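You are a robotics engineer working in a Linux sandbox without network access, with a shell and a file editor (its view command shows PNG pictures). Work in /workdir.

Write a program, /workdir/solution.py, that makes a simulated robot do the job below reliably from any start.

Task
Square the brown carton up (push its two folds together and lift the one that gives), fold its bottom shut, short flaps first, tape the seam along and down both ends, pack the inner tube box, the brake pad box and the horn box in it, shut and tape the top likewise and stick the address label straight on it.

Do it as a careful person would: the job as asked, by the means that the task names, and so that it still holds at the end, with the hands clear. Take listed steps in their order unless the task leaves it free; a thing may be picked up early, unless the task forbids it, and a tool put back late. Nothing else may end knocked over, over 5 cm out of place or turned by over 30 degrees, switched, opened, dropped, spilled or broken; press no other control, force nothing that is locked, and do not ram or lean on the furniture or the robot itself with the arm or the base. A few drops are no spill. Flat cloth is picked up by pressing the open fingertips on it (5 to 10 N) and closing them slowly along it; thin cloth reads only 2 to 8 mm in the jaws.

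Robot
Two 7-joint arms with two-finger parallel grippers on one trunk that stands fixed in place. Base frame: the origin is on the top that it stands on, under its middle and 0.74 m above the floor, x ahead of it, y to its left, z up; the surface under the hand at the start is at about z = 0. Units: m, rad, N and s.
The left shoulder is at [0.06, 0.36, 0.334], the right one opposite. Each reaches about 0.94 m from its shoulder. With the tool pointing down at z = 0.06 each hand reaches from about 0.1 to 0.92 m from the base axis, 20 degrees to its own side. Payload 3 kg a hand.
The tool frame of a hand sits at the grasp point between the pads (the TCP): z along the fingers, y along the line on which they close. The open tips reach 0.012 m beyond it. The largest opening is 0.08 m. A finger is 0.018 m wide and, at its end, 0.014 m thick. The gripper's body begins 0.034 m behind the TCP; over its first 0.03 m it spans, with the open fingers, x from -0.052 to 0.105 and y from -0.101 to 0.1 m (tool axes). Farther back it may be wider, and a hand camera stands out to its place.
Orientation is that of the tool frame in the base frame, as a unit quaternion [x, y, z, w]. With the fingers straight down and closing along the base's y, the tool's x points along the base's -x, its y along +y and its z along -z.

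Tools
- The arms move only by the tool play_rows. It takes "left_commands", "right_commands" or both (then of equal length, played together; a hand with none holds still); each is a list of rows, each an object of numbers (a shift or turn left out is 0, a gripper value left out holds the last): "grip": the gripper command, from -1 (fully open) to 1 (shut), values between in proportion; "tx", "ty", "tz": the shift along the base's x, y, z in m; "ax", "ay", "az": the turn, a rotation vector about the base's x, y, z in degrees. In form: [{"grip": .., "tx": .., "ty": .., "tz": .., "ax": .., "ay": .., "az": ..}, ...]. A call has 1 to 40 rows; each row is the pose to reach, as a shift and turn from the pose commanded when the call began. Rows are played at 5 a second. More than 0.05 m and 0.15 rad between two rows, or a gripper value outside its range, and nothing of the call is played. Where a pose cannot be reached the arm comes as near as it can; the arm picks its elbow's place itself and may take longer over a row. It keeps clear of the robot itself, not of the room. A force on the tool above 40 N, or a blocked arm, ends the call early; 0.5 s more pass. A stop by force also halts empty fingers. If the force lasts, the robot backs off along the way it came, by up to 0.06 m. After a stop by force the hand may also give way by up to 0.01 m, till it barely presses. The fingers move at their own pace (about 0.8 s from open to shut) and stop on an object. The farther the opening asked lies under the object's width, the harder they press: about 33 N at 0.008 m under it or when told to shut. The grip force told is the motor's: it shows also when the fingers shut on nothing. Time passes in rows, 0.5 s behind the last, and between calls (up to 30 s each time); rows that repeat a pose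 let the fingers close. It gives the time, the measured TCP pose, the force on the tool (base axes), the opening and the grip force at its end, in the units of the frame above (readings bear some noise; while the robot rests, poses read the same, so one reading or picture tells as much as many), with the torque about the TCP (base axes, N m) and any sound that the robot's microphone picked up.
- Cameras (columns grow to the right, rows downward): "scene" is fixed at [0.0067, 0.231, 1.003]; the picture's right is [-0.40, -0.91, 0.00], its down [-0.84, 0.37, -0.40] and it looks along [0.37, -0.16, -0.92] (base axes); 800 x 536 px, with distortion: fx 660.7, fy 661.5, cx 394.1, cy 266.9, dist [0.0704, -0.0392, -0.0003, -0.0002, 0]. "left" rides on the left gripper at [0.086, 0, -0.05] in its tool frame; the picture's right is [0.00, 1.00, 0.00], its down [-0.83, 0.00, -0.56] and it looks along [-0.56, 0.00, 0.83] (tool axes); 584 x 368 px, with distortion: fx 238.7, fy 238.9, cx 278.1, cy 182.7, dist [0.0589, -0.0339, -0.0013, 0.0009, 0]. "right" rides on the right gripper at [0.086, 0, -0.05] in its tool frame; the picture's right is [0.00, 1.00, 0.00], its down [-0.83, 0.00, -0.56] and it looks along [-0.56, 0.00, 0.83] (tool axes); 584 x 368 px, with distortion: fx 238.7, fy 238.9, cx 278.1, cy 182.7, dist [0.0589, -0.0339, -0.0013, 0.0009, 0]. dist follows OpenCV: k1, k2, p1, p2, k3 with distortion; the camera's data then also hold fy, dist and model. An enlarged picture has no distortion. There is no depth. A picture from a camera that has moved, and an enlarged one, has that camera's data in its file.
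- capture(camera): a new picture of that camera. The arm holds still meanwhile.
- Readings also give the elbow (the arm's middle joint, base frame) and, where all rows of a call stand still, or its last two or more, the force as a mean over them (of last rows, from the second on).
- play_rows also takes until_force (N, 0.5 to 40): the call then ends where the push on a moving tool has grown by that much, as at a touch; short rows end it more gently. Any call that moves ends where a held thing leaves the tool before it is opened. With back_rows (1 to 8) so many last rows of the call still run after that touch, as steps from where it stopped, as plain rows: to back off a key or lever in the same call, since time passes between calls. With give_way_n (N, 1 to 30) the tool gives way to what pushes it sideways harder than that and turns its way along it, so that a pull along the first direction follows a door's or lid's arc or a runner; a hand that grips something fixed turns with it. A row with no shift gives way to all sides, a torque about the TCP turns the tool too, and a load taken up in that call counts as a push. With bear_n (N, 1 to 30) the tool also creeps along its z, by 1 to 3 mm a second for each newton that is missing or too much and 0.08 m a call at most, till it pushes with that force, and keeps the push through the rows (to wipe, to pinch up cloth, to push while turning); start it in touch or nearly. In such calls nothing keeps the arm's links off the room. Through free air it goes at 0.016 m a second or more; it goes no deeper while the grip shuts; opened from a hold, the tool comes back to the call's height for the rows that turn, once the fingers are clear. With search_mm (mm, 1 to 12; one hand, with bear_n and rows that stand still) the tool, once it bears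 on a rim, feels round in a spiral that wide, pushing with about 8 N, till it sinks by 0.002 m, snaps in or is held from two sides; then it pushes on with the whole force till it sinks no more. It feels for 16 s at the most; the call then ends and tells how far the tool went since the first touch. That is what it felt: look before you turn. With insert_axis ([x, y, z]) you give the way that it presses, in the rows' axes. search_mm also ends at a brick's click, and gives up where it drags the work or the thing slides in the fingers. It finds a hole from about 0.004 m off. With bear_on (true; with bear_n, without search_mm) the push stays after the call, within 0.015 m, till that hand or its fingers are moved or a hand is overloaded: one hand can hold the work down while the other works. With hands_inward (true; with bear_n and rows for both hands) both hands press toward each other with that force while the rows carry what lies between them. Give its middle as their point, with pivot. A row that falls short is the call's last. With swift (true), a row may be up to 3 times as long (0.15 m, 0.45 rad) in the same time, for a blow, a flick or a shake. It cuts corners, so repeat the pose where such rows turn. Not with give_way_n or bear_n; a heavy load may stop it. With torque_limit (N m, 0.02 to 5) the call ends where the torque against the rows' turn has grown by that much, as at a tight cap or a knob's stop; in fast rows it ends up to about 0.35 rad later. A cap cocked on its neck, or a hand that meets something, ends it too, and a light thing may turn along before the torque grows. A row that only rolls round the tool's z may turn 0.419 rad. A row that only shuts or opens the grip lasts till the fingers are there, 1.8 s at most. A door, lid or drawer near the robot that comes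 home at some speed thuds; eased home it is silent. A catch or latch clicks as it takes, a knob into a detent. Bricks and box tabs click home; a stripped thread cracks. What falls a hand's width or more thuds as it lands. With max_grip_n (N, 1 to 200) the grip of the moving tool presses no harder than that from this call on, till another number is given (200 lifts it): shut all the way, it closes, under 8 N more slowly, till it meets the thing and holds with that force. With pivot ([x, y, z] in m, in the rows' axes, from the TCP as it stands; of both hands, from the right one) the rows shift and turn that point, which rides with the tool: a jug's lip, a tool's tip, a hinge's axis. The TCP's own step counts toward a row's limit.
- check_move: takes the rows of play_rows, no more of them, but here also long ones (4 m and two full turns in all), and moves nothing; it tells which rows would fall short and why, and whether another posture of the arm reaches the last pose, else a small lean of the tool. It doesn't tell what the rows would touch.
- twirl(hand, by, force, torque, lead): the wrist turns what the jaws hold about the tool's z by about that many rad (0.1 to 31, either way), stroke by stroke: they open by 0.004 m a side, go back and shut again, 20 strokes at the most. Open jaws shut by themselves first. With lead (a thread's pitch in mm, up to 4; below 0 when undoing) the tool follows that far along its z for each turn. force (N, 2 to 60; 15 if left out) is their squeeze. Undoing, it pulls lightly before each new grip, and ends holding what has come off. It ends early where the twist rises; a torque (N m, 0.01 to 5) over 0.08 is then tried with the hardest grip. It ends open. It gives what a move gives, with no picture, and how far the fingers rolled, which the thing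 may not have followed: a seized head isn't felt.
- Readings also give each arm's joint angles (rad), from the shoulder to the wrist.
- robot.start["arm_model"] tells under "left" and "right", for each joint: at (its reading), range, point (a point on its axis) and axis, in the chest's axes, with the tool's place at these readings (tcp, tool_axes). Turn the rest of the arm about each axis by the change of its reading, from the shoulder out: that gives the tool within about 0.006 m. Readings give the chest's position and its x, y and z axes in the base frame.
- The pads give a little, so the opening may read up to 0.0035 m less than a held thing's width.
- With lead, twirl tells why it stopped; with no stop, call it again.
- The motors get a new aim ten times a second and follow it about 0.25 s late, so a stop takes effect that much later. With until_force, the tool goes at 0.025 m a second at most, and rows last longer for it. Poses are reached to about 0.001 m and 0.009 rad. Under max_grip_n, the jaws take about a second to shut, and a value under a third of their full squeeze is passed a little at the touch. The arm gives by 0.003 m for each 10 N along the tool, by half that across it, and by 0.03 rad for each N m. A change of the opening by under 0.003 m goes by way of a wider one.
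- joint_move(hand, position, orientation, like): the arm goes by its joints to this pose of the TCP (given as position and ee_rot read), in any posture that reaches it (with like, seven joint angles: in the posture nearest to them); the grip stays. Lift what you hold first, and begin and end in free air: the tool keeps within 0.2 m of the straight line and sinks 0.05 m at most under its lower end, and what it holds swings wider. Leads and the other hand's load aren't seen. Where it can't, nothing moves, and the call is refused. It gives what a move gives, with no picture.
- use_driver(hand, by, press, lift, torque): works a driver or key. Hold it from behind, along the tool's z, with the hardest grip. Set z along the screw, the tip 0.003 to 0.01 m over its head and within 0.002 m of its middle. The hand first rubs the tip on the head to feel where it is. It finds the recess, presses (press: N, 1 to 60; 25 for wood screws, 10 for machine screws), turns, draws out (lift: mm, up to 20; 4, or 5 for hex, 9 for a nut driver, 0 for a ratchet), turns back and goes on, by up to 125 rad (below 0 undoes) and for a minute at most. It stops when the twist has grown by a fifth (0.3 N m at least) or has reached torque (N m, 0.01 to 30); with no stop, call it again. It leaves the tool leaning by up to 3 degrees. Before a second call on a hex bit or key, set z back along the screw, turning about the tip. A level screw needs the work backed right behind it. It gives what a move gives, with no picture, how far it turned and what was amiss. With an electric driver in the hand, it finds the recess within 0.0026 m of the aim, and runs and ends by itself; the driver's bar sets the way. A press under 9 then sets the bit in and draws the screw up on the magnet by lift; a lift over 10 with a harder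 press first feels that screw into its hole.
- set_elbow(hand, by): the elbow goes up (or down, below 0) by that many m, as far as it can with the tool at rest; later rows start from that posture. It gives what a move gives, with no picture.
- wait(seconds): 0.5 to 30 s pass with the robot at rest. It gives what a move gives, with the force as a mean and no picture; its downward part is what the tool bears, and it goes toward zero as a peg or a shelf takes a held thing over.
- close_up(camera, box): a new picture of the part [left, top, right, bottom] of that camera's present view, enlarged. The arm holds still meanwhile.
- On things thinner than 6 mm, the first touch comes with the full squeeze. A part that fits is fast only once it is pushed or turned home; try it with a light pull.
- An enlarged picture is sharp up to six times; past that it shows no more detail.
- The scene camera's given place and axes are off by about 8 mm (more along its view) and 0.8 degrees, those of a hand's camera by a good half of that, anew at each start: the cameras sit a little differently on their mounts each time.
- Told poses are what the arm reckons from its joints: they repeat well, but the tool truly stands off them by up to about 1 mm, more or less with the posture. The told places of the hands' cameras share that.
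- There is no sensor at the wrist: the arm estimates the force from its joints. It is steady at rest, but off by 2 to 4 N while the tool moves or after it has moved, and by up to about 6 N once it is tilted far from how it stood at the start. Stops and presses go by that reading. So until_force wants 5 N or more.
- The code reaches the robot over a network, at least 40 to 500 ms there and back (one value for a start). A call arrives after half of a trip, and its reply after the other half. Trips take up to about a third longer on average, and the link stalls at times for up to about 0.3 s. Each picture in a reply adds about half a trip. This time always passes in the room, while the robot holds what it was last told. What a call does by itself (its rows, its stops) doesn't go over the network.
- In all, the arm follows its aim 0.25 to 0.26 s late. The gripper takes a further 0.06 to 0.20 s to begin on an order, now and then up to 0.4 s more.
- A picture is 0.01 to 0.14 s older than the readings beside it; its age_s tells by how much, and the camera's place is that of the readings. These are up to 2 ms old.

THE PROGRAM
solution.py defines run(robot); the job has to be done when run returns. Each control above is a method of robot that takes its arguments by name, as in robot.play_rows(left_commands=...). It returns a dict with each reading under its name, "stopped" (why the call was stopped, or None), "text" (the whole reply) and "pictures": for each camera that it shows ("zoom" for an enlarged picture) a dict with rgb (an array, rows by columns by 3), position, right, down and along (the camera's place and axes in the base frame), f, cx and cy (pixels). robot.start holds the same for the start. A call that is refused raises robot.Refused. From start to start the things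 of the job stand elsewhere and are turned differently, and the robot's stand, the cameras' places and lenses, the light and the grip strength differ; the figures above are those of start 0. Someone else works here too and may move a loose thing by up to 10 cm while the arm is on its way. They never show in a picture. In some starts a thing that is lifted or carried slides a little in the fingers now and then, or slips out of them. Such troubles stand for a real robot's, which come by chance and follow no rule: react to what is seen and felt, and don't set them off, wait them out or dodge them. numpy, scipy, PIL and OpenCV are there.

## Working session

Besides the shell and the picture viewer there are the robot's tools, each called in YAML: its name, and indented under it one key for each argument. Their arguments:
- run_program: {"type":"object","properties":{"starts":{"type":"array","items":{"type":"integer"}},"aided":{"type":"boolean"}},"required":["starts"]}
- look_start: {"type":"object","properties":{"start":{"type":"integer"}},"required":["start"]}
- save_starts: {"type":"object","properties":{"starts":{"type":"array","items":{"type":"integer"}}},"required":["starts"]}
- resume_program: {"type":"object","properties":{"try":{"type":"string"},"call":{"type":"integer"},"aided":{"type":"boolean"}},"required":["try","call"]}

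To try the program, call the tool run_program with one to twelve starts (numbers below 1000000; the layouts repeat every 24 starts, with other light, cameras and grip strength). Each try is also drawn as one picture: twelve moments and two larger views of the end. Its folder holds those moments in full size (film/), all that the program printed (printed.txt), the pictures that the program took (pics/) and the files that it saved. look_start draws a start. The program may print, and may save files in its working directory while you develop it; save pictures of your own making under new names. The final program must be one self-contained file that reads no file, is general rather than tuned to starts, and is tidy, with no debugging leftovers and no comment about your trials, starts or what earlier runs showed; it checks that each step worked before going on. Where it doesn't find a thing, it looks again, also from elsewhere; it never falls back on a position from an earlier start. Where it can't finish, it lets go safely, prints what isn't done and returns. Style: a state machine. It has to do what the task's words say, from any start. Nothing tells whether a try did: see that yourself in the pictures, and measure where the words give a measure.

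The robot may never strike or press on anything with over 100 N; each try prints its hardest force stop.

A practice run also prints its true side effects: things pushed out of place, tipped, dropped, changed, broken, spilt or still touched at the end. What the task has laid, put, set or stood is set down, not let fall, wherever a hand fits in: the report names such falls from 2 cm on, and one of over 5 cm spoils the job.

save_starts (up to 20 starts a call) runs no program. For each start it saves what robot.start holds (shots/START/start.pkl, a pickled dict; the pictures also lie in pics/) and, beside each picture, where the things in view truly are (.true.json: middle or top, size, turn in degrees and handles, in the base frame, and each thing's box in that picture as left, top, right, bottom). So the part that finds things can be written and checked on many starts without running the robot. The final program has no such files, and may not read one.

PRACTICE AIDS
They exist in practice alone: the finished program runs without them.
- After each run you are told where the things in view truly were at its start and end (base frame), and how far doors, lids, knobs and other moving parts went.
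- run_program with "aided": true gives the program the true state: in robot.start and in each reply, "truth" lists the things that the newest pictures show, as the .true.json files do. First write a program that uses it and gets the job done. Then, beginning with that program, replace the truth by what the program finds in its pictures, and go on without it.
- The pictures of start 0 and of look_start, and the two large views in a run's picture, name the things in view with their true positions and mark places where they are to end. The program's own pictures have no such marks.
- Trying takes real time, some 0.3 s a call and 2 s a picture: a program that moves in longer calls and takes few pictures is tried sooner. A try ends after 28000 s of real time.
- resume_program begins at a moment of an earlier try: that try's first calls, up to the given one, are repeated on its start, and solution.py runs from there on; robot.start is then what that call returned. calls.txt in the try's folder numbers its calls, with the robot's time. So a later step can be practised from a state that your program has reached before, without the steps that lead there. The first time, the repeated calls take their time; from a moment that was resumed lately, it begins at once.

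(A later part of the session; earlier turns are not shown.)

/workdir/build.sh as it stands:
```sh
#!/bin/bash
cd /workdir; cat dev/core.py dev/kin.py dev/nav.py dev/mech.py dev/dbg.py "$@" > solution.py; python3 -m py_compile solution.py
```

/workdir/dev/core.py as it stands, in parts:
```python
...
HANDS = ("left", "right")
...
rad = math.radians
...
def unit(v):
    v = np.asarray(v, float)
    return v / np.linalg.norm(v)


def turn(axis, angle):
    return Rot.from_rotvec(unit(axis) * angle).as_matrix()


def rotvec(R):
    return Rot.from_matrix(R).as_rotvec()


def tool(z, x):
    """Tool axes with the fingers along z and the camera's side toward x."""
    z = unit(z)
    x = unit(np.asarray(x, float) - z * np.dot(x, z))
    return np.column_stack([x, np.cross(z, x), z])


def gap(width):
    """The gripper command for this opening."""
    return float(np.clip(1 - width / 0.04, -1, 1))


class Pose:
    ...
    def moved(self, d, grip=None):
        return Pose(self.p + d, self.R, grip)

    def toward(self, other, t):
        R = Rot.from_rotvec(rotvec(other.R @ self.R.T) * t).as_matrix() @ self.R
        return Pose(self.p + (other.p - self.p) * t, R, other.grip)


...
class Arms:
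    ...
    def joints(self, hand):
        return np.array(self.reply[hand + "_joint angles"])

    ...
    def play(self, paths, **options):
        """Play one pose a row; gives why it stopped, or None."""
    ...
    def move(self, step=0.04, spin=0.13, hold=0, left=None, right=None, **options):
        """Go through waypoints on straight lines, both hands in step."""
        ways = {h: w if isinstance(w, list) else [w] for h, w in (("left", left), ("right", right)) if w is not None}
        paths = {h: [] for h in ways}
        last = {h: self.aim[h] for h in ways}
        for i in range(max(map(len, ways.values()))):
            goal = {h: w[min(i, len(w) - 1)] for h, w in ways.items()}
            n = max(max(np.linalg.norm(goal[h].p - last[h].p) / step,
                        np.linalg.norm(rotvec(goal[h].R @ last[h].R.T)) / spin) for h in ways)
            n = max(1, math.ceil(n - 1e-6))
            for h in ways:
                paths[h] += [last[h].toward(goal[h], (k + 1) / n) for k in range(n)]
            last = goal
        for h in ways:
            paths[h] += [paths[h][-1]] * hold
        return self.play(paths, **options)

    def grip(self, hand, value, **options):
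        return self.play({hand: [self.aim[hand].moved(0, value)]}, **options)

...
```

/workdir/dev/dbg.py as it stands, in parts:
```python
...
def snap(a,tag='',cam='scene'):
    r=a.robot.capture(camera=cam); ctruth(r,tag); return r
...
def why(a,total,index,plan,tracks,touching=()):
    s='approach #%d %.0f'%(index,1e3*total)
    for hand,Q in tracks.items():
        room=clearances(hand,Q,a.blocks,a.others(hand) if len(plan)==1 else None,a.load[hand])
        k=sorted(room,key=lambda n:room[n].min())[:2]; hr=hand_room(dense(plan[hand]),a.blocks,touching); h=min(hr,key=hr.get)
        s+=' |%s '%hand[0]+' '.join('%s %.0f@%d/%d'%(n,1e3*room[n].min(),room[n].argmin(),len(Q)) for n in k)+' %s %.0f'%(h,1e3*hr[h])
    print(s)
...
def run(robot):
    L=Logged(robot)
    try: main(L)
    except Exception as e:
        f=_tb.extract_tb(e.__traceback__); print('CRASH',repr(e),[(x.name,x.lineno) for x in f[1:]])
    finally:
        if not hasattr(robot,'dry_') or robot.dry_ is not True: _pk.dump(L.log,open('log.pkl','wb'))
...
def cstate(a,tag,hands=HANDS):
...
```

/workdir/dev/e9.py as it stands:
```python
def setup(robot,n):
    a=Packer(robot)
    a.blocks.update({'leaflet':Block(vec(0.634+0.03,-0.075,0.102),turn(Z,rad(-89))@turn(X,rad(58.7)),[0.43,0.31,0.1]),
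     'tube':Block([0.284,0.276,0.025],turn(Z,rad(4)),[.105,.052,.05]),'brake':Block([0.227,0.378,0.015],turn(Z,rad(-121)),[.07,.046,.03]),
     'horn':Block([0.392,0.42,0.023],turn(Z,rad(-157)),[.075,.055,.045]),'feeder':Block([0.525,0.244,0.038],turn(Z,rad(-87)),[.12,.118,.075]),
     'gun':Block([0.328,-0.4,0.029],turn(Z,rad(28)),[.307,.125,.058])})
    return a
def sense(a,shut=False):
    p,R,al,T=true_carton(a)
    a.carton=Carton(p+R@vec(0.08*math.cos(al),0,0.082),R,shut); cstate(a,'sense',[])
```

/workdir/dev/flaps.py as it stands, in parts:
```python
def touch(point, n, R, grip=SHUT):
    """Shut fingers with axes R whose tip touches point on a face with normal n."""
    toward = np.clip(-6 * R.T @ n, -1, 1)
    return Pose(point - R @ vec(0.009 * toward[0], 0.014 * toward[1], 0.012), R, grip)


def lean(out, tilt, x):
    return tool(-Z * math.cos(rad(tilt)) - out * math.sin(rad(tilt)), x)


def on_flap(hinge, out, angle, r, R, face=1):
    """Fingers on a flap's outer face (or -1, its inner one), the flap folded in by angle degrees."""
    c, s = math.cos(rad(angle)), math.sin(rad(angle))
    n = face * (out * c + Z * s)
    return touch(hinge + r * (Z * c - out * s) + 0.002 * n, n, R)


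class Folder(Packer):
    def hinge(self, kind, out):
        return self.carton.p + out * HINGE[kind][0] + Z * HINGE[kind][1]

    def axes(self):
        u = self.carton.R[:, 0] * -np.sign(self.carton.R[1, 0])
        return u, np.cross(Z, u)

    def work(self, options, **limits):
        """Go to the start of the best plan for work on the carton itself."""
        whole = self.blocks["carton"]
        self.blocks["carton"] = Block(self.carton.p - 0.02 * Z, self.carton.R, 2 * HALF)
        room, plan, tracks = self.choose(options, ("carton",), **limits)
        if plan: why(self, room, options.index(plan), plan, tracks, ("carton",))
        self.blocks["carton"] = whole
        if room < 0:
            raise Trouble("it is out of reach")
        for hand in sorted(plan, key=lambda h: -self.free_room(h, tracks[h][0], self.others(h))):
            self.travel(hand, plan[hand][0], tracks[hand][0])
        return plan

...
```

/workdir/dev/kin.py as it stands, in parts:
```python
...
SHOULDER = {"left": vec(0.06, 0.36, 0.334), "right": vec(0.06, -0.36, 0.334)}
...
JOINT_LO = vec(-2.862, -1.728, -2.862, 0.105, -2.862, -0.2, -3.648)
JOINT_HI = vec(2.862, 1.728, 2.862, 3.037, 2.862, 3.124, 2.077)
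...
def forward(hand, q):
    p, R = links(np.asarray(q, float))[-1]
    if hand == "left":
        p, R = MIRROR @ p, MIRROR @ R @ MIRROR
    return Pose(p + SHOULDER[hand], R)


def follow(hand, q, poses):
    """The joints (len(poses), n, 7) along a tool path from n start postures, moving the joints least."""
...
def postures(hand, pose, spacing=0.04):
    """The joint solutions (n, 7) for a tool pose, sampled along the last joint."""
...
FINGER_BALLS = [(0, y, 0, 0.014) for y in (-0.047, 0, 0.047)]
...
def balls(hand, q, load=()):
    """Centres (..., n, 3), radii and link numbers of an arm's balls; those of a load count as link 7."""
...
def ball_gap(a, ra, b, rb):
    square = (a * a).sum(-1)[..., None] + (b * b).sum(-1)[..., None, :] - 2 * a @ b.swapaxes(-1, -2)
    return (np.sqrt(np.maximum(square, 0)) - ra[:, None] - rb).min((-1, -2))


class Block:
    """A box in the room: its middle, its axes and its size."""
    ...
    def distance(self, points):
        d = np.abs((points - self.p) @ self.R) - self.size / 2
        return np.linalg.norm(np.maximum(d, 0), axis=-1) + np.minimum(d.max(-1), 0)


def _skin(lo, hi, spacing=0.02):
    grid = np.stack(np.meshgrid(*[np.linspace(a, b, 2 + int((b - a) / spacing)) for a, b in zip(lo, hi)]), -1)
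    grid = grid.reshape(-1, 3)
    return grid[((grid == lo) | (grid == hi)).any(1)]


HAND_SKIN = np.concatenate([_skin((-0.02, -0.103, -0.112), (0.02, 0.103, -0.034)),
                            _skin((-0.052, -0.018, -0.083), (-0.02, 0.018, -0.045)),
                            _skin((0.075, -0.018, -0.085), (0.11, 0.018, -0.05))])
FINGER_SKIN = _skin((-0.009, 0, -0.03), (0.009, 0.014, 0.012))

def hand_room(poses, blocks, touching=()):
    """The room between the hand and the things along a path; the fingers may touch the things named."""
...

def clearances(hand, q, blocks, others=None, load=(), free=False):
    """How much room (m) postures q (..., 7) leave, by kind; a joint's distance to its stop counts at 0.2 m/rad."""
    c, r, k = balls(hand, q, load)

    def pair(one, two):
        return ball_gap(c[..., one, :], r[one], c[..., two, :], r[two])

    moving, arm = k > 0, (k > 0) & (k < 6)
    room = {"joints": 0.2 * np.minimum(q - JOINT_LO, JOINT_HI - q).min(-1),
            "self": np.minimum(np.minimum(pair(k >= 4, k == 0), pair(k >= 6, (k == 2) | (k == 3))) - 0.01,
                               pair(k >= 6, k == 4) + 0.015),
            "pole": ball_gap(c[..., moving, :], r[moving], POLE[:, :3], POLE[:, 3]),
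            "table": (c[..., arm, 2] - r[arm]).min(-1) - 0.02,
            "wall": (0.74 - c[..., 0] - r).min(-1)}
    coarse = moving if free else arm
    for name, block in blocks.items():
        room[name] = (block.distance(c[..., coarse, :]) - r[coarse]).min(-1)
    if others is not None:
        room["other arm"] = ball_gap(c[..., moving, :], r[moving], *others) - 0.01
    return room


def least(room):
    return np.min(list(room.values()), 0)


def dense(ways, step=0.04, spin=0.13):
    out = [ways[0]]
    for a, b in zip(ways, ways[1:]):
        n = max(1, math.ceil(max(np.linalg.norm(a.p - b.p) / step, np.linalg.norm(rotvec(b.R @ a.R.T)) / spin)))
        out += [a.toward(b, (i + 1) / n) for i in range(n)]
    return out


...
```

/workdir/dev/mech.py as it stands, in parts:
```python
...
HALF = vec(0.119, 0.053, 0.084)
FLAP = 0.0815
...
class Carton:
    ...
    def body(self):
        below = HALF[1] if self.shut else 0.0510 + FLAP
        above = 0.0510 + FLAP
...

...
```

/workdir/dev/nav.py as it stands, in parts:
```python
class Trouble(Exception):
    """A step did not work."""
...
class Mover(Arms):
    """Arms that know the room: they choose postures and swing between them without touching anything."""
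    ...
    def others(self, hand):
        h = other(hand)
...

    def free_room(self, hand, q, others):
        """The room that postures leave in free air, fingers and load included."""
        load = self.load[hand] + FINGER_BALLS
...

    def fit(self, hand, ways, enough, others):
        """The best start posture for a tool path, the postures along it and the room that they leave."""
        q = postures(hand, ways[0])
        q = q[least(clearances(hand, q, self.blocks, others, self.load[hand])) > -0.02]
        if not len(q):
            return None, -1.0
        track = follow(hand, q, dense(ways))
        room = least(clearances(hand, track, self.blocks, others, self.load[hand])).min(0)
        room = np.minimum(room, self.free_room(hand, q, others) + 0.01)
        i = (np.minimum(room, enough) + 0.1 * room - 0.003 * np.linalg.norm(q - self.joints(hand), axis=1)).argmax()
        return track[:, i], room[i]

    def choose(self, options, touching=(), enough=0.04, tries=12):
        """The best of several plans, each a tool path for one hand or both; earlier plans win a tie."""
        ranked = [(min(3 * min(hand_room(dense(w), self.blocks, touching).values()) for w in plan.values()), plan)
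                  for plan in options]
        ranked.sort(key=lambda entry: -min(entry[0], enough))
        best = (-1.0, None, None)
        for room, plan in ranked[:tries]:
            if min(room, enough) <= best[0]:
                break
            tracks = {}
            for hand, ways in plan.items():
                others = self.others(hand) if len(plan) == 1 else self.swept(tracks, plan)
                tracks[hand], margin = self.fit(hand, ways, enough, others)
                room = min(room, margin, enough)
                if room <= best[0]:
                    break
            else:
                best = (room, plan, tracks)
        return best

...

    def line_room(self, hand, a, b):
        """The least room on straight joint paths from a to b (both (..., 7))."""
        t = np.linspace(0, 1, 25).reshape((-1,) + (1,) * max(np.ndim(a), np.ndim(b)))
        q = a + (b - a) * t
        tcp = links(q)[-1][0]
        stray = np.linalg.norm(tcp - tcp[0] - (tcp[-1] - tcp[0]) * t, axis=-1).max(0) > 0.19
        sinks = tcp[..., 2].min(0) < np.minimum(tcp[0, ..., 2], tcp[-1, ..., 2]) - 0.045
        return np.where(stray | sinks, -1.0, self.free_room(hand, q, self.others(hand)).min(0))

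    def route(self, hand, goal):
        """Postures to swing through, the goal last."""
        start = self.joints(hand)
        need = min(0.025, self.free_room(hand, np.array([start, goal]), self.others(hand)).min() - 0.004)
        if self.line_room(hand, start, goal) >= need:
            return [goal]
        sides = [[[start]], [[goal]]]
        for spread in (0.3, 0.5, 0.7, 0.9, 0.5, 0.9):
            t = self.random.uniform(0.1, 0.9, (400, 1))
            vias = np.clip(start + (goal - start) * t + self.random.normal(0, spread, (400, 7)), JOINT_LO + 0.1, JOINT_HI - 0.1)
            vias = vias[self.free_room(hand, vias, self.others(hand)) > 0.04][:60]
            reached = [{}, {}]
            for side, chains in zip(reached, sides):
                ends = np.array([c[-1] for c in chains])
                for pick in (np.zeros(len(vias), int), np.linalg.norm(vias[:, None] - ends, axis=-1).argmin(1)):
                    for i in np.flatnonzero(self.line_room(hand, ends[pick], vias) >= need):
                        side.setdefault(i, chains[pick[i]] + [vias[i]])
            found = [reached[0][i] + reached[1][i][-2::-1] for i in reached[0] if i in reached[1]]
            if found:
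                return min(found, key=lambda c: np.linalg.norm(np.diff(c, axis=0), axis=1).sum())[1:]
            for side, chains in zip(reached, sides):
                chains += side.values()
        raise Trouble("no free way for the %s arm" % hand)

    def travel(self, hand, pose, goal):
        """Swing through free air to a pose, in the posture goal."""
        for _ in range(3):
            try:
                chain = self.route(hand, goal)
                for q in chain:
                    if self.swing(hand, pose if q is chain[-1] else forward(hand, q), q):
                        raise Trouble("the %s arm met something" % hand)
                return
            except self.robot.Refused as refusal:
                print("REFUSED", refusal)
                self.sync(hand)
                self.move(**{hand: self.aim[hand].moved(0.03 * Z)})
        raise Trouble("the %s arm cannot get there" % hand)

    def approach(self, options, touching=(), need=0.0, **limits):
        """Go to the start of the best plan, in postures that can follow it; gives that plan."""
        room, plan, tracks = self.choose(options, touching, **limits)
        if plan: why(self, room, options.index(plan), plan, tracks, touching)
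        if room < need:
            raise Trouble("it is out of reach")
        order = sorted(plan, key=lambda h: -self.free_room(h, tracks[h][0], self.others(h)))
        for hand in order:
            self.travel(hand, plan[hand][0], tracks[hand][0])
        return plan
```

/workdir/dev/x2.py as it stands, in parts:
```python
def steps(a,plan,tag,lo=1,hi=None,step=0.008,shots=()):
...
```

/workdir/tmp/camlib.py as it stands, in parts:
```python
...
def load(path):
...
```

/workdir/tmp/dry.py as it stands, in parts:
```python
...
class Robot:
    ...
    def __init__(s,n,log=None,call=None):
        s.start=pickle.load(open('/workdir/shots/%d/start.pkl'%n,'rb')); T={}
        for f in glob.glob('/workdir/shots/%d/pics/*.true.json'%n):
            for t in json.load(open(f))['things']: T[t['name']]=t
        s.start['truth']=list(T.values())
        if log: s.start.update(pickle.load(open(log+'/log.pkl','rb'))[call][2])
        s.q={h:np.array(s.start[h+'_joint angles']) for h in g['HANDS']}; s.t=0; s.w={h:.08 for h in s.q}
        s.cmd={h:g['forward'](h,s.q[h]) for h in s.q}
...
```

View /workdir/tmp/m.png

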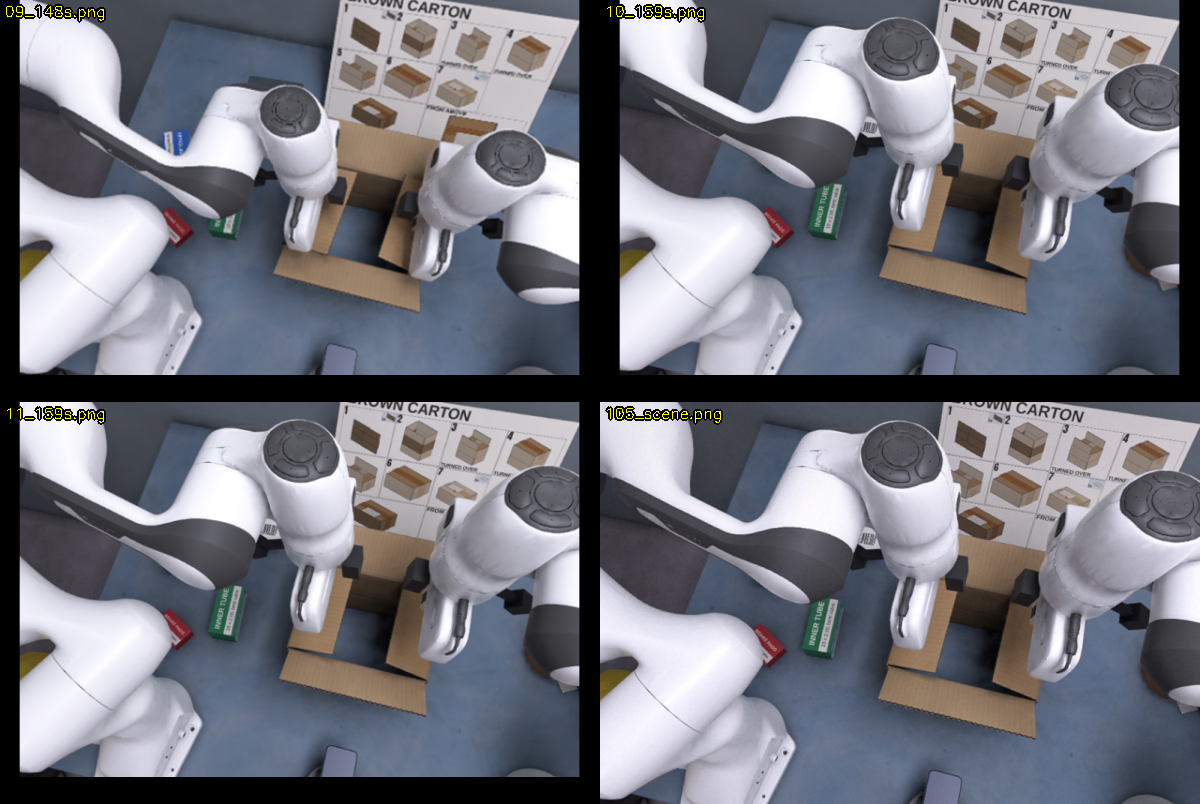

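```bash
cd /workdir && cat tmp/s5.py tmp/s6.py tmp/s7.py dev/e5.py dev/e7.py
```

```text
exec(open('/workdir/solution.py').read())
import sys
def tape_path(c,u,top,g):
    L=0.131
    W=[(-L-0.02,top-0.05,95),(-L,top+0.012,95),(-0.05,top+0.012,88),(0.06,top+0.012,60),(L,top+0.012,35),(L,top-0.055,30),(L+0.02,top-0.055,55)]
    return [on(gun_axes(u,rad(f)),vec(c[0],c[1],z)+u*s,g) for s,z,f in W]
B={'leaf':Block(vec(0.585+0.03,0,0.102),turn(Z,rad(-90))@turn(X,rad(58.7)),[0.8,0.31,0.1])}
g=grip_in_gun(-0.187,rad(-12),-1); load=gun_load(g)
def best(hand,ways,load,K=6):
    q,room=rate_starts(hand,ways,B,None,load)
    if not len(q): return None
    i=np.argsort(-room); keep=[]
    for k in i:
        if room[k]>room[i[0]]-0.04 and all(np.abs(q[k]-q[j]).max()>0.3 for j in keep): keep.append(k)
        if len(keep)==K: break
    return q[keep],room[keep]
def score(c,psi,top):
    u=turn(Z,rad(psi))@X; s=np.cross(u,Z)   # tool z of right hand, toward plate side
    W=tape_path(c,u,top,g); r=best('right',W,load)
    if r is None or r[1][0]<0: return (-99,-99,-99)
    QR=follow('right',r[0],dense(W)); nA=len(dense(W[:3])); out=[r[1][0]]
    cr,rr,_=balls('right',QR,load+FINGER_BALLS)
    C=vec(c[0],c[1],top+0.012)
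    A=[Pose(C+u*0.09,tool(-Z-u*t,x)) for t,x in ((0,s),(0.3,s),(0,u),(0.3,u),(0,-u),(0.4,-u),(0,-s))]
    Bs=[Pose(C+s*0.055+u*d,tool(-Z-s*0.55,s)) for d in (-0.06,0,0.06)]+[Pose(C+s*0.06+u*d,tool(-Z*0.3-s,Z)) for d in (0,)]
    for opts,n in ((A,nA),(Bs,len(QR))):
        b=-0.099
        for P in opts:
            l=best('left',[P],[])
            if l is None: continue
            cl,rl,_=balls('left',l[0],FINGER_BALLS)
            gp=ball_gap(cl[:,None,None],rl,cr[None,:n],rr).min(1)
            b=max(b,np.minimum(np.minimum(gp,l[1][:,None]),r[1][None]).max())
        out.append(b)
    return tuple(int(1e3*v) for v in out)
for psi in (-90,-115,-140,-180,150,120,90):
    print('psi',psi)
    for x in (0.25,0.3,0.35):
        print('  x',x,'  '.join('%13s'%('/'.join(map(str,np.minimum(score((x,y),psi,0.187),score((x,y),psi,0.106))))) for y in (-0.12,-0.04,0.04,0.12)),flush=True)
exec(open('/workdir/tmp/s5.py').read().split('for psi in')[0])
def bestq(hand,ways,load,B):
    q=postures(hand,ways[0])
    if not len(q): return 'noIK'
    Q=follow(hand,q,dense(ways)); room=clearances(hand,Q,B,None,load); m=least(room).min(0); i=m.argmax()
    k=sorted(room,key=lambda n:room[n][:,i].min())[0]
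    return '%s %.0f@%d/%d'%(k[:4],1e3*m[i],room[k][:,i].argmin(),len(Q))
for beta in (-12,20):
  g=grip_in_gun(-0.187,rad(beta),-1); load=gun_load(g); print('beta',beta)
  for psi in (-70,-90,-135,-180,135,90):
    for x in (0.26,0.32):
        u=turn(Z,rad(psi))@X
        print(' psi',psi,'x',x,' | '.join('%15s'%bestq('right',tape_path((x,y),u,0.187,g),load,B) for y in (-0.12,-0.04,0.04,0.12)),flush=True)
exec(open('/workdir/tmp/s5.py').read().split('for psi in')[0])
def search(c,top,beta):
    g=grip_in_gun(-0.187,rad(beta),-1); load=gun_load(g); u=-Y
    W=tape_path(c,u,top,g); r=best('right',W,load)
    if r is None: print(c,top,'none'); return
    QR=follow('right',r[0][:1],dense(W))[:,0]; nA=len(dense(W[:3]))
    cr,rr,_=balls('right',QR,load+FINGER_BALLS); out=[]
    for name,ss,sl in (('A',(0.09,),slice(0,nA)),('C',(-0.09,),slice(len(dense(W[:4])),None))):
      res=[]
      for s in ss:
        for t in (0,15,30,45,60):
          for chi in range(-180,180,30):
            h=turn(Z,rad(chi))@X; z=-Z*math.cos(rad(t))+h*math.sin(rad(t))
            for cam in (1,-1):
                if (cam<0 and t>20) or (cam<0 and t==0): continue
                if name=='A' and abs(h[1])<0.4: continue
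                P=Pose(vec(c[0],c[1],top+0.012)+u*s,tool(z,h*cam+Z*0.01*cam))
                q=postures('left',P,0.1)
                if not len(q): continue
                room=clearances('left',q,B); cl,rl,_=balls('left',q,FINGER_BALLS)
                room['other']=ball_gap(cl[:,None],rl,cr[None,sl],rr).min(1); m=least(room); i=m.argmax()
                res.append((m[i],t,chi,cam,min(room,key=lambda n:room[n][i])))
      res.sort(reverse=True); out.append(name+' '+' '.join('%.0f(t%d,chi%d,%d,%s)'%(1e3*v[0],*v[1:]) for v in res[:3]))
    print(c,top,beta,'R %.0f'%(1e3*r[1][0]),' '.join(out),flush=True)
for beta,x in ((-12,0.27),(15,0.3)):
  for y in (-0.1,0.0,0.1):
    for top in (0.187,0.106): search((x,y),top,beta)
def run(robot):
    a=Mover(robot); blocks_from_truth(a)
    t=truth(a.reply)['red tape gun']
    G=turn(Z,rad(t['yaw'])); o=vec(*t['centre'])+G@vec(0.1415,-0.0505,0)
    g=grip_in_gun(-0.187,rad(-12),-1); g.p[2]=0.002
    P=on(G,o,g); u=-Y
    w=a.approach('right',[[P.moved(-0.06*P.R[:,2]),P,P.moved(0.1*Z+0.05*X)]],touching=['gun'])
    a.move(right=P); show(a,'at',['right'])
    a.grip('right',SHUT); gtruth(a,'shut',g)
    a.move(right=P.moved(0.03*Z),step=0.01,hold=3); gtruth(a,'lift',g)
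    a.move(right=P.moved(0.1*Z+0.05*X),step=0.02,hold=3); gtruth(a,'lift',g)
    del a.blocks['gun']; a.load['right']=gun_load(g)
    x=0.26
    a.approach('right',[[on(gun_axes(u,rad(f)),vec(x,y,z),g) for f,y,z in ((80,-0.08,0.1),(80,-0.08,0.02),(80,-0.17,0.02),(110,-0.17,0.02))]],need=-0.01)
    gtruth(a,'up',g); print(a.joints('right'))
    snap(a); gtruth(a,'up',g)
    a.grip('left',SHUT)
    pass
    w=a.approach('left',[[Pose([0.27,0.145,z],tool(-Z+t,xx)) for z in (0.12,0.015)] for xx in (X,-X,-Y) for t in (0*X,-0.25*X,-0.25*Y-0.25*X,-0.3*Y)],need=-0.01)
    a.move(left=w[0].moved(-0.08*Z))
    a.move(left=w[1].moved(-0.015*Z),step=0.005,until_force=15); show(a,'hold',['left'])
    for z in (0.04,0.028,0.026,0.024,0.022,0.020,0.018,0.016,0.014):
        a.move(right=on(gun_axes(u,rad(80)),vec(x,-0.08,z),g),step=0.02,hold=3); gtruth(a,'z%.3f'%z,g)
        if a.force('right')[2]>6: break
    zoom_at(a,'scene',[x,-0.08,0.04],0.25)
    for y in (-0.085,-0.09,-0.11,-0.14,-0.17):
        a.move(right=on(gun_axes(u,rad(80)),vec(x,y,z),g),step=0.005,hold=3); gtruth(a,'y%.3f'%y,g)
    zoom_at(a,'scene',[x,-0.1,0.04],0.25)
    snap(a,cam='right')
    print(a.reply['text'])
    print([t for t in a.reply['truth'] if 'tape' in t['name']])
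def main(robot):
    a=Mover(robot)
    a.blocks['horn']=Block([0.348,0.226,0.023],np.eye(3),[.08,.06,.046]); a.blocks['tube']=Block([0.179,0.248,0.025],np.eye(3),[.12,.1,.05])
    a.blocks['leaflet']=Block(vec(0.641+0.03,-0.06,0.102),turn(Z,rad(-90))@turn(X,rad(58.7)),[0.43,0.31,0.1])
    g=grip_in_gun(-0.187,rad(-12),-1); g.p[2]=0.002; u=-Y; x=0.24; a.load['right']=gun_load(g)
    a.move(left=a.aim['left'].moved(0.12*Z))
    a.move(right=on(gun_axes(u,rad(80)),vec(x,-0.17,0.06),g))
    a.approach('left',views([x,-0.05,0.02],[(0.3,0.24,0.24),(0.35,0.25,0.24),(0.25,0.25,0.22)],(0,-30,30)))
    def trial(u,phi,p0,zs,L):
        G=gun_axes(u,rad(phi)); p0=vec(*p0,0)
        a.approach('right',[[on(G,p0+0.07*Z,g),on(G,p0+0.02*Z,g),on(G,p0+0.02*Z+L*u,g)]],need=-0.02); gtruth(a,'phi%d'%phi,g)
        for z in zs:
            a.move(right=on(G,p0+z*Z,g),step=0.02,hold=5); gtruth(a,'z%.3f'%z,g)
        zoom_at(a,'left',p0+0.03*Z,0.2)
        for s in (0.01,L):
            a.move(right=on(G,p0+z*Z+s*u,g),step=0.005,hold=3); gtruth(a,'s%.3f'%s,g)
        a.move(right=on(G,p0+0.06*Z+s*u,g),step=0.005,hold=3); gtruth(a,'up',g)
        zoom_at(a,'left',p0+0.03*Z+s/2*u,0.2); ctruth(a.reply)
    trial(-Y,88,(x,-0.08),(0.028,0.022,0.016),0.06)
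    trial(-Y,122,(x,-0.1),(0.028,0.023,0.02),0.06)
    trial(turn(Z,rad(5))@-X,75,(0.235,0.094),(0.025,0.02,0.017),0.05)
```

```bash
cd /workdir && python3 - <<'EOF'
import re
s=open('dev/kin.py').read()
s=s.replace('''HAND_SKIN = np.concatenate([_skin((-0.02, -0.103, -0.112), (0.02, 0.103, -0.034)),
                            _skin((-0.052, -0.018, -0.083), (-0.02, 0.018, -0.045)),
                            _skin((0.075, -0.018, -0.085), (0.11, 0.018, -0.05))])
''','''HAND_PARTS = np.array([((-0.02, -0.103, -0.112), (0.02, 0.103, -0.034)),
                       ((-0.052, -0.018, -0.083), (-0.02, 0.018, -0.045)),
                       ((0.075, -0.018, -0.085), (0.11, 0.018, -0.05))])
HAND_SKIN = np.concatenate([_skin(lo, hi) for lo, hi in HAND_PARTS])
''')
s=s.replace('''def clearances(''','''def hands_apart(plan):
    """The least room between the two hands' bodies at the waypoints of a plan."""
    if len(plan) < 2:
        return 1.0
    points = np.array([(a.p + HAND_SKIN @ a.R.T - b.p) @ b.R for a, b in zip(*plan.values())])
    return min(Block((lo + hi) / 2, np.eye(3), hi - lo).distance(points).min() for lo, hi in HAND_PARTS)


def clearances(''')
open('dev/kin.py','w').write(s)
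s=open('dev/nav.py').read()
s=s.replace('''        ranked = [(min(3 * min(hand_room(dense(w), self.blocks, touching).values()) for w in plan.values()), plan)
                  for plan in options]
''','''        ranked = [(min([3 * min(hand_room(dense(w), self.blocks, touching).values()) for w in plan.values()]
                       + [1.5 * hands_apart(plan)]), plan) for plan in options]
''')
open('dev/nav.py','w').write(s)
s=open('dev/dbg.py').read()
s=s.replace("s='approach #%d %.0f'%(index,1e3*total)","s='approach #%d %.0f apart %.0f'%(index,1e3*total,1e3*hands_apart(plan))")
open('dev/dbg.py','w').write(s)
s=open('dev/flaps.py').read()
s=s.replace('''    n = face * (out * c + Z * s)
''','''    n, along = face * (out * c + Z * s), Z * c - out * s
    if n @ R[:, 2] > 0:
        side = unit(n - R[:, 2] * (n @ R[:, 2]))
        return touch(hinge + FLAP * along + (FLAP - r) * R[:, 2] + 0.002 * side, side, R)
''').replace("hinge + r * (Z * c - out * s) + 0.002 * n","hinge + r * along + 0.002 * n")
s+='''
    def fold_long(self):
        u, v = self.axes()
        angles = (-65, -45, -25, 0, 20, 40, 60, 75, 90)
        options = []
        for tilt, heading, far_tilt, far_heading, cam, s in itertools.product((30, 40), (30,), (35, 25), (0, 30), (1, -1), (0.02,)):
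            back = turn(Z, rad(heading)) @ -v
            R = lean(back, tilt, -back)
            near = [on_flap(self.hinge("long", -v) + 0.075 * u, -v, a, 0.064, R) for a in angles]
            hold = touch(self.carton.p + HALF[1] * Z + 0.075 * u, Z, R)
            back = turn(Z, -rad(far_heading)) @ v
            far = [on_flap(self.hinge("long", v) + s * u, v, a, min(0.064, 0.075 - a / 3600),
                           lean(back, np.interp(a, (0, 75), (12, far_tilt)), cam * back)) for a in angles]
            options.append({"left": [near[0].moved(0.08 * Z)] + near + [hold, hold],
                            "right": [far[0].moved(0.08 * Z)] + far + [far[-1], far[-1].moved(0.08 * Z + 0.04 * v)]})
        return self.work(options)
'''
open('dev/flaps.py','w').write(s)
s=open('dev/x2.py').read()
open('dev/e9.py','a').write(s.split('def main')[0]+'''def begin(robot,cls,shut=False):
    a=cls(robot); a.blocks=setup(robot,12).blocks; sense(a,shut); a.blocks['carton']=a.carton.body(); return a
''')
EOF
cat > dev/x3.py <<'EOF'
def main(robot):
    a=begin(robot,Folder); a.blocks['carton'].size[2]+=.12;  a.blocks['carton'].size[1]-=.03; a.blocks['carton'].p[2]-=.015
    plan=a.fold_long()
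    steps(a,plan,'lo',hi=10,shots=(6,9))
    a.move(**{h:w[9].moved(-0.002*Z) for h,w in plan.items()},hold=2); cstate(a,'press')
    a.move(left=plan['left'][10].moved(-0.001*Z),step=0.006,hold=2); cstate(a,'slide')
    a.grip('left',gap(0.045)); a.move(left=plan['left'][10].moved(-0.003*Z),hold=2); cstate(a,'open')
    a.move(right=plan['right'][11],step=0.02); snap(a); cstate(a,'right off')
EOF
./build.sh dev/flaps.py dev/e9.py dev/x3.py && python3 tmp/dry.py 12 runs/025_start12 35 | cut -c1-200 | grep -v '^lo[0-9]'
```

```text
sense t=0 p=[0.199 0.009 0.132] e1=[-0.01 -1.  -0. ] e2=[ 0. 0. -1.] al=88 bB=-51 fB=-50 lB=70 rB=66 
approach #8 7 apart 11 |l pole 13@2/13 self 77@1/13 hand at carton 36 |r self 25@2/15 joints 26@10/15 hand at carton 50
 C[0.199, 0.009, 0.132] yaw-90.0 tilt90 sz[0.23, 0.101, 0.004] rBf=66 lBf=70 bBf=-50 fBf=-50 lw=87 rw=87 bw=92 ltf=0 rtf=0 btf=0 ftf=0
 C[0.199, 0.009, 0.132] yaw-90.0 tilt90 sz[0.23, 0.101, 0.004] rBf=66 lBf=70 bBf=-50 fBf=-50 lw=87 rw=87 bw=92 ltf=0 rtf=0 btf=0 ftf=0
press t=28 Fl=[0 0 0] Fr=[0 0 0] p=[0.199 0.009 0.132] e1=[-0.01 -1.  -0. ] e2=[ 0. 0. -1.] al=88 bB=-51 fB=-50 lB=70 rB=66 
slide t=29 Fl=[0 0 0] Fr=[0 0 0] p=[0.199 0.009 0.132] e1=[-0.01 -1.  -0. ] e2=[ 0. 0. -1.] al=88 bB=-51 fB=-50 lB=70 rB=66 
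open t=31 Fl=[0 0 0] Fr=[0 0 0] p=[0.199 0.009 0.132] e1=[-0.01 -1.  -0. ] e2=[ 0. 0. -1.] al=88 bB=-51 fB=-50 lB=70 rB=66 
 C[0.199, 0.009, 0.132] yaw-90.0 tilt90 sz[0.23, 0.101, 0.004] rBf=66 lBf=70 bBf=-50 fBf=-50 lw=87 rw=87 bw=92 ltf=0 rtf=0 btf=0 ftf=0
right off t=33 Fl=[0 0 0] Fr=[0 0 0] p=[0.199 0.009 0.132] e1=[-0.01 -1.  -0. ] e2=[ 0. 0. -1.] al=88 bB=-51 fB=-50 lB=70 rB=66 
```

resume_program:
  try: "runs/025_start12"
  call: 82
  aided: true

```text
start 12: the program ran to its end; ended at 159 s after 1 calls; force stops 0; side effects: none; picture: runs/026_start12/film.png
truly, at the start (base frame, m): brown carton middle [0.371, 0.019, 0.002], turned -94.0 degrees; inner tube box middle [0.284, 0.276, 0.025], turned 4.0 degrees; brown carton inside top [0.327, 0.022, 0.084], turned -94.0 degrees; brake pad box middle [0.227, 0.378, 0.015], turned -121.0 degrees; horn box middle [0.392, 0.42, 0.023], turned -157.0 degrees; address label middle [0.499, 0.243, 0.075], turned -87.0 degrees; carton leaflet middle [0.634, -0.075, 0.133], turned -89.0 degrees; brown carton front top flap middle [0.462, 0.014, 0.002], turned to 0.0 degrees (shut 90.0, open 0.0); brown carton left top flap middle [0.461, 0.049, 0.008], turned to 0.0 degrees (shut 90.0, open 0.0); brown carton back top flap middle [0.452, -0.146, 0.011], turned to 0.0 degrees (shut 90.0, open 0.0); brown carton left wall middle [0.373, 0.054, 0.008], turned to 2.0 degrees (shut 90.0, open 0.0); brown carton back wall middle [0.361, -0.14, 0.011], turned to 178.0 degrees (shut 90.0, open 0.0); label feeder middle [0.525, 0.244, 0.038], turned -87.0 degrees; brown carton left bottom flap middle [0.286, 0.06, 0.008], turned to 0.0 degrees (shut 90.0, open 0.0); brown carton front bottom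 flap middle [0.28, 0.025, 0.002], turned to 0.0 degrees (shut 90.0, open 0.0); brown carton back bottom flap middle [0.27, -0.134, 0.011], turned to 0.0 degrees (shut 90.0, open 0.0)
truly, at the end (base frame, m): brown carton middle [0.199, 0.009, 0.132], turned -90.0 degrees; inner tube box middle [0.284, 0.276, 0.025], turned 4.0 degrees; brown carton inside top [0.281, 0.008, 0.176], turned -90.0 degrees; brake pad box middle [0.227, 0.378, 0.015], turned -121.0 degrees; horn box middle [0.392, 0.42, 0.023], turned -157.0 degrees; address label middle [0.499, 0.243, 0.075], turned -87.0 degrees; brown carton right bottom flap middle [0.281, -0.075, 0.195], turned to 66.4 degrees (shut 90.0, open 0.0); brown carton left bottom flap middle [0.28, 0.083, 0.192], turned to 70.2 degrees (shut 90.0, open 0.0); brown carton back bottom flap middle [0.394, 0.001, 0.208], turned to -50.6 degrees (shut 90.0, open 0.0); brown carton front bottom flap middle [0.168, 0.009, 0.208], turned to -50.1 degrees (shut 90.0, open 0.0); brown carton left wall middle [0.282, 0.122, 0.132], turned to 87.6 degrees (shut 90.0, open 0.0); brown carton right wall middle [0.28, -0.112, 0.132], turned to 87.6 degrees (shut 90.0, open 0.0); brown carton back wall middle [0.362, 0.001, 0.132], turned to 92.4 degrees (shut 90.0, open 0.0); brown carton left top flap middle [0.282, 0.122, 0.044], turned to 0.0 degrees (shut 90.0, open 0.0); brown carton right top flap middle [0.279, -0.112, 0.044], turned to -0.0 degrees (shut 90.0, open 0.0); brown carton back top flap middle [0.362, 0.001, 0.04], turned to 0.7 degrees (shut 90.0, open 0.0)
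truly, parts that move: brown carton front top flap turns from 90 (shut) to 0 (open) degrees: 0 at the start, 0 to 1.5 on the way, 0.5 at the end; brown carton left top flap turns from 90 (shut) to 0 (open) degrees: 0 at the start, 0 to 0 on the way, 0 at the end; brown carton back top flap turns from 90 (shut) to 0 (open) degrees: 0 at the start, 0 to 0.8 on the way, 0.7 at the end; brown carton left wall turns from 90 (shut) to 0 (open) degrees: 2 at the start, 2 to 87.6 on the way, 87.6 at the end; brown carton back wall turns from 90 (shut) to 0 (open) degrees: 178 at the start, 92.4 to 178 on the way, 92.4 at the end; brown carton left bottom flap turns from 90 (shut) to 0 (open) degrees: 0 at the start, 0 to 132.8 on the way, 70.2 at the end; brown carton front bottom flap turns from 90 (shut) to 0 (open) degrees: 0 at the start, -98 to 0.2 on the way, -50.1 at the end; brown carton back bottom flap turns from 90 (shut) to 0 (open) degrees: 0 at the start, -98.9 to 0 on the way, -50.6 at the end
sense t=159 p=[0.199 0.009 0.132] e1=[-0.01 -1.  -0. ] e2=[ 0. 0. -1.] al=88 bB=-51 fB=-50 lB=70 rB=66 
approach #8 -12 apart 11 |l pole 13@2/13 self 78@12/13 hand at carton 36 |r joints -2@10/15 self 25@2/15 hand at carton 50
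CRASH Trouble('it is out of reach') [('main', 787), ('fold_long', 768), ('work', 724)]
```

```bash
cd /workdir && python3 - <<'EOF'
s=open('dev/kin.py').read()
i=s.index('def dense(')
s=s[:i]+'''def dense(plan, step=0.04, spin=0.13):
    """Tool paths cut into short steps, the same number for both hands."""
    out = {h: [ways[0]] for h, ways in plan.items()}
    for i in range(1, max(map(len, plan.values()))):
        legs = {h: (out[h][-1], ways[min(i, len(ways) - 1)]) for h, ways in plan.items()}
        n = max(max(np.linalg.norm(a.p - b.p) / step, np.linalg.norm(rotvec(b.R @ a.R.T)) / spin)
                for a, b in legs.values())
        n = max(1, math.ceil(n - 1e-6))
        for h, (a, b) in legs.items():
            out[h] += [a.toward(b, (k + 1) / n) for k in range(n)]
    return out


def arms_apart(left, right, loads):
    """The room between the arms in these postures; what is left between the hands themselves does not count."""
    (a, ra, ka), (b, rb, kb) = balls("left", left, loads["left"]), balls("right", right, loads["right"])
    return np.minimum(ball_gap(a[..., (ka > 0) & (ka != 6), :], ra[(ka > 0) & (ka != 6)], b, rb),
                      ball_gap(a[..., ka == 6, :], ra[ka == 6], b[..., kb != 6, :], rb[kb != 6])) - 0.01
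'''
open('dev/kin.py','w').write(s)

s=open('dev/core.py').read()
i=s.index('        paths = {h: [] for h in ways}'); j=s.index('        return self.play(paths, **options)')
s=s[:i]+'''        paths = dense({h: [self.aim[h]] + w for h, w in ways.items()}, step, spin)
        paths = {h: p[1:] + p[-1:] * hold for h, p in paths.items()}
'''+s[j:]
open('dev/core.py','w').write(s)

s=open('dev/nav.py').read()
i=s.index('    def fit('); j=s.index('    def line_room(')
s=s[:i]+'''    def fit(self, hand, path, others):
        """Some unlike ways (steps, n, 7) for an arm to follow a tool path, and the room that each leaves."""
        q = postures(hand, path[0], 0.06)
        q = q[least(clearances(hand, q, self.blocks, others, self.load[hand])) > -0.02] if len(q) else q
        if not len(q):
            return None, np.full(1, -1.0)
        track = follow(hand, q, path)
        room = least(clearances(hand, track, self.blocks, others, self.load[hand])).min(0)
        keep = []
        for i in np.argsort(-room):
            if len(keep) < 12 and all(np.abs(q[i] - q[k]).max() > 0.12 for k in keep):
                keep.append(i)
        return track[:, keep], room[keep]

    def choose(self, options, touching=(), enough=0.04, tries=12, beside=None):
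        """The best of several plans, each a tool path for one hand or both; earlier plans win a tie.

        Gives the room that it leaves, the plan and the postures along it. With beside, the balls of
        the other arm are those and not the present ones.
        """
        ranked = [(min([3 * min(hand_room(w, self.blocks, touching).values()) for w in dense(plan).values()]
                       + [1.5 * hands_apart(plan)]), plan) for plan in options]
        ranked.sort(key=lambda entry: -min(entry[0], enough))
        best = (-1.0, None, None)
        for limit, plan in ranked[:tries]:
            if min(limit, enough) <= best[0]:
                break
            tracks, room, cost = {}, np.full((1, 1), limit), 0
            for hand, path in dense(plan).items():
                tracks[hand], margin = self.fit(hand, path, None if len(plan) > 1 else beside or self.others(hand))
                shape = (-1, 1) if hand == "left" else (1, -1)
                room = np.minimum(room, margin.reshape(shape))
                if room.max() <= best[0]:
                    break
                cost = cost + np.linalg.norm(tracks[hand][0] - self.joints(hand), axis=1).reshape(shape)
            else:
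                if len(plan) > 1:
                    apart = arms_apart(tracks["left"][:, :, None], tracks["right"][:, None], self.load)
                    room = np.minimum(room, apart.min(0))
                pick = np.unravel_index((np.minimum(room, enough) + 0.1 * room - 0.002 * cost).argmax(), room.shape)
                if room[pick] > best[0]:
                    best = (min(room[pick], enough), plan, {h: t[:, pick[HANDS.index(h)]] for h, t in tracks.items()})
        return best

'''+s[j:]
open('dev/nav.py','w').write(s)
s=open('dev/dbg.py').read()
s=s.replace("hand_room(dense(plan[hand]),a.blocks,touching)","hand_room(dense(plan)[hand],a.blocks,touching)")
s=s.replace("1e3*hands_apart(plan))","1e3*hands_apart(plan))+(' arms %.0f'%(1e3*arms_apart(tracks['left'],tracks['right'],a.load).min()) if len(plan)>1 else '')")
open('dev/dbg.py','w').write(s)
s=open('dev/flaps.py').read()
i=s.index('        for tilt, heading, far_tilt'); j=s.index('        return self.work(options)',i)
s=s[:i]+'''        for (tilt, heading, s), far_tilt, far_heading, cam in itertools.product(self.HOLDS, (35, 45), (0, 30, -30), (1, -1)):
            back = turn(Z, rad(heading)) @ -v
            near = [on_flap(self.hinge("long", -v) + s * u, -v, a, 0.064,
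                            lean(back, np.interp(a, (-45, 40), (12, tilt)), -back)) for a in angles]
            hold = touch(self.carton.p + HALF[1] * Z + s * u, Z, near[-1].R)
            back = turn(Z, -rad(far_heading)) @ v
            far = [on_flap(self.hinge("long", v) + (s - 0.03) * u, v, a, min(0.064, 0.075 - a / 3000),
                           lean(back, np.interp(a, (0, 75), (12, far_tilt)), cam * back)) for a in angles]
            options.append({"left": [near[0].moved(0.08 * Z)] + near + [hold, hold],
                            "right": [far[0].moved(0.08 * Z)] + far + [far[-1], far[-1].moved(0.08 * Z + 0.04 * v)]})
'''+s[j:]
s=s.replace("class Folder(Packer):\n","class Folder(Packer):\n    HOLDS = [(35, 30, 0.05)]\n\n")
open('dev/flaps.py','w').write(s)
EOF
./build.sh dev/flaps.py dev/e9.py dev/x3.py && time python3 tmp/dry.py 12 runs/025_start12 35 | cut -c1-200 | grep -v '^lo[0-9]' | head -3
```

```text
sense t=0 p=[0.199 0.009 0.132] e1=[-0.01 -1.  -0. ] e2=[ 0. 0. -1.] al=88 bB=-51 fB=-50 lB=70 rB=66 
approach #10 13 apart 13 arms 17 |l pole 13@2/18 self 77@13/18 hand at carton 42 |r self 48@14/18 carton 90@14/18 hand at carton 28
CRASH Trouble('no free way for the right arm') [('main', 787), ('fold_long', 768), ('work', 726), ('travel', 473), ('route', 467)]
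real	0m2.909s
user	0m2.760s
sys	0m0.247s
```

```bash
cd /workdir && python3 - <<'EOF'
s=open('dev/nav.py').read()
i=s.index('    def approach(')
s=s[:i]+'''    def park(self, hand):
        pose = Pose((0.42, SHOULDER[hand][1] * 1.3, 0.36), tool(-Z, -X))
        q = postures(hand, pose)
        self.travel(hand, pose, q[np.abs(q[:, [2, 4]]).sum(1).argmin()])

    def enter(self, plan, tracks):
        """Bring the hands to the start of a plan, the one first that has more room there."""
        room = {h: self.free_room(h, tracks[h][0], self.others(h)) for h in plan}
        order = sorted(plan, key=room.get, reverse=True)
        if len(plan) > 1 and room[order[0]] < 0.03:
            self.park(order[1])
        for hand in order:
            self.travel(hand, plan[hand][0], tracks[hand][0])

    def approach(self, options, touching=(), need=0.0, **limits):
        """Go to the start of the best plan, in postures that can follow it; gives that plan."""
        room, plan, tracks = self.choose(options, touching, **limits)
        if plan: why(self, room, options.index(plan), plan, tracks, touching)
        if room < need:
            raise Trouble("it is out of reach")
        self.enter(plan, tracks)
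        return plan
'''
open('dev/nav.py','w').write(s)
s=open('dev/flaps.py').read()
i=s.index('        for hand in sorted(plan'); j=s.index('        return plan',i)
s=s[:i]+'        self.enter(plan, tracks)\n'+s[j:]
s=s.replace("if room < 0:","if room < -0.01:")
open('dev/flaps.py','w').write(s)
EOF
./build.sh dev/flaps.py dev/e9.py dev/x3.py && time python3 tmp/dry.py 12 runs/025_start12 35 | cut -c1-200 | grep -v '^lo[0-9]' | head -4
```

```text
sense t=0 p=[0.199 0.009 0.132] e1=[-0.01 -1.  -0. ] e2=[ 0. 0. -1.] al=88 bB=-51 fB=-50 lB=70 rB=66 
approach #10 13 apart 13 arms 17 |l pole 13@2/18 self 77@13/18 hand at carton 42 |r self 48@14/18 carton 90@14/18 hand at carton 28
CRASH Trouble('no free way for the right arm') [('main', 798), ('fold_long', 779), ('work', 737), ('enter', 496), ('travel', 473), ('route', 467)]
real	0m3.224s
user	0m3.122s
sys	0m0.296s
```

```bash
cd /workdir && cat > tmp/t1.py <<'EOF'
import sys; sys.argv=['x']
exec(open('/workdir/tmp/dry.py').read().split("if __name__")[0])
globals().update(g)
old=Mover.route
def route(s,hand,goal):
    st=s.joints(hand); print(hand,'from',st,'to',goal, forward(hand,st).p, forward(hand,goal).p)
    for q in (st,goal):
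        r=clearances(hand,q,s.blocks,s.others(hand),FINGER_BALLS,True); print({k:round(float(v),3) for k,v in r.items() if v<.05})
    return old(s,hand,goal)
Mover.route=route
run(Robot(12,'runs/025_start12',35))
EOF
python3 tmp/t1.py | head -20
```

```text
sense t=0 p=[0.199 0.009 0.132] e1=[-0.01 -1.  -0. ] e2=[ 0. 0. -1.] al=88 bB=-51 fB=-50 lB=70 rB=66 
approach #10 13 apart 13 arms 17 |l pole 13@2/18 self 77@13/18 hand at carton 42 |r self 48@14/18 carton 90@14/18 hand at carton 28
right from [ 0.538  0.122  0.077  1.986 -0.01   1.033  0.618] to [-0.677  0.651  1.567  2.033 -0.574  1.373 -2.508] [ 0.535 -0.026  0.305] [ 0.452 -0.025  0.289]
{}
{'carton': 0.041}
CRASH Trouble('no free way for the right arm') [('main', 798), ('fold_long', 779), ('work', 737), ('enter', 496), ('travel', 473), ('route', 9), ('route', 467)]
```

```bash
cd /workdir && python3 - <<'EOF'
s=open('tmp/dry.py').read()
s=s.replace("if log: s.start.update(pickle.load(open(log+'/log.pkl','rb'))[call][2])","if log:\n            L=pickle.load(open(log+'/log.pkl','rb'))\n            for e in L[:call%len(L)+1]: s.start.update(e[2])")
open('tmp/dry.py','w').write(s)
s=open('dev/nav.py').read()
i=s.index('    def route('); j=s.index('    def travel(')
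s=s[:i]+'''    def route(self, hand, goal):
        """Postures to swing through, the goal last: two trees of straight legs grow till they meet."""
        start, others = self.joints(hand), self.others(hand)
        need = min(0.025, self.free_room(hand, np.array([start, goal]), others).min() - 0.004)
        if self.line_room(hand, start, goal) >= need:
            return [goal]
        trees = [[[start]], [[goal]]]
        for spread in (0.2, 0.35, 0.5, 0.7, 0.9) * 2:
            t = np.clip(self.random.uniform(-0.2, 1.2, (600, 1)), 0, 1)
            vias = start + (goal - start) * t + self.random.normal(0, spread, (600, 7))
            vias = np.clip(vias, JOINT_LO + 0.1, JOINT_HI - 0.1)
            vias = vias[self.free_room(hand, vias, others) > 0.04][:70]
            reached = [{}, {}]
            for side, chains in zip(reached, trees if len(vias) else []):
                ends = np.array([c[-1] for c in chains])
                for pick in (np.zeros(len(vias), int), np.linalg.norm(vias[:, None] - ends, axis=-1).argmin(1)):
                    for i in np.flatnonzero(self.line_room(hand, ends[pick], vias) >= need):
                        side.setdefault(i, chains[pick[i]] + [vias[i]])
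                chains += side.values()
            found = [reached[0][i] + reached[1][i][-2::-1] for i in reached[0] if i in reached[1]]
            if found:
                return min(found, key=lambda c: np.linalg.norm(np.diff(c, axis=0), axis=1).sum() + len(c))[1:]
        raise Trouble("no free way for the %s arm" % hand)

'''+s[j:]
open('dev/nav.py','w').write(s)
EOF
./build.sh dev/flaps.py dev/e9.py dev/x3.py && time python3 tmp/t1.py | head -12 | cut -c1-220
```

```text
sense t=159 p=[0.199 0.009 0.132] e1=[-0.01 -1.  -0. ] e2=[ 0. 0. -1.] al=88 bB=-51 fB=-50 lB=70 rB=66 
approach #10 13 apart 13 arms 25 |l pole 13@2/18 self 77@15/18 hand at carton 42 |r self 31@11/18 joints 74@13/18 hand at carton 28
left from [-1.063  1.319  2.149  2.649 -0.962  1.461  0.098] to [-0.284 -0.557 -0.007  2.541 -0.004  1.158 -0.288] [0.283 0.081 0.324] [0.42  0.468 0.36 ]
{'other arm': 0.011}
{}
right from [-1.213  1.045  2.217  2.656 -0.777  1.229 -0.026] to [-0.592  1.246  1.78   1.974 -1.023  1.753 -2.208] [ 0.282 -0.068  0.323] [ 0.452 -0.025  0.289]
{}
{'self': 0.038, 'carton': 0.041}
left from [-0.284 -0.557 -0.007  2.541 -0.004  1.158 -0.288] to [-0.31   0.923  2.017  2.463 -0.924  1.506 -0.408] [0.42  0.468 0.36 ] [ 0.109 -0.035  0.289]
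{}
{'pole': 0.028, 'carton': 0.041}
lo1 t=29 Fl=[-1 0 0] Fr=[ 2 1 -1] p=[0.199 0.009 0.132] e1=[-0.01 -1.  -0. ] e2=[ 0. 0. -1.] al=88 bB=-51 fB=-50 lB=70 rB=66 
real	0m5.959s
user	0m5.632s
sys	0m0.437s
```

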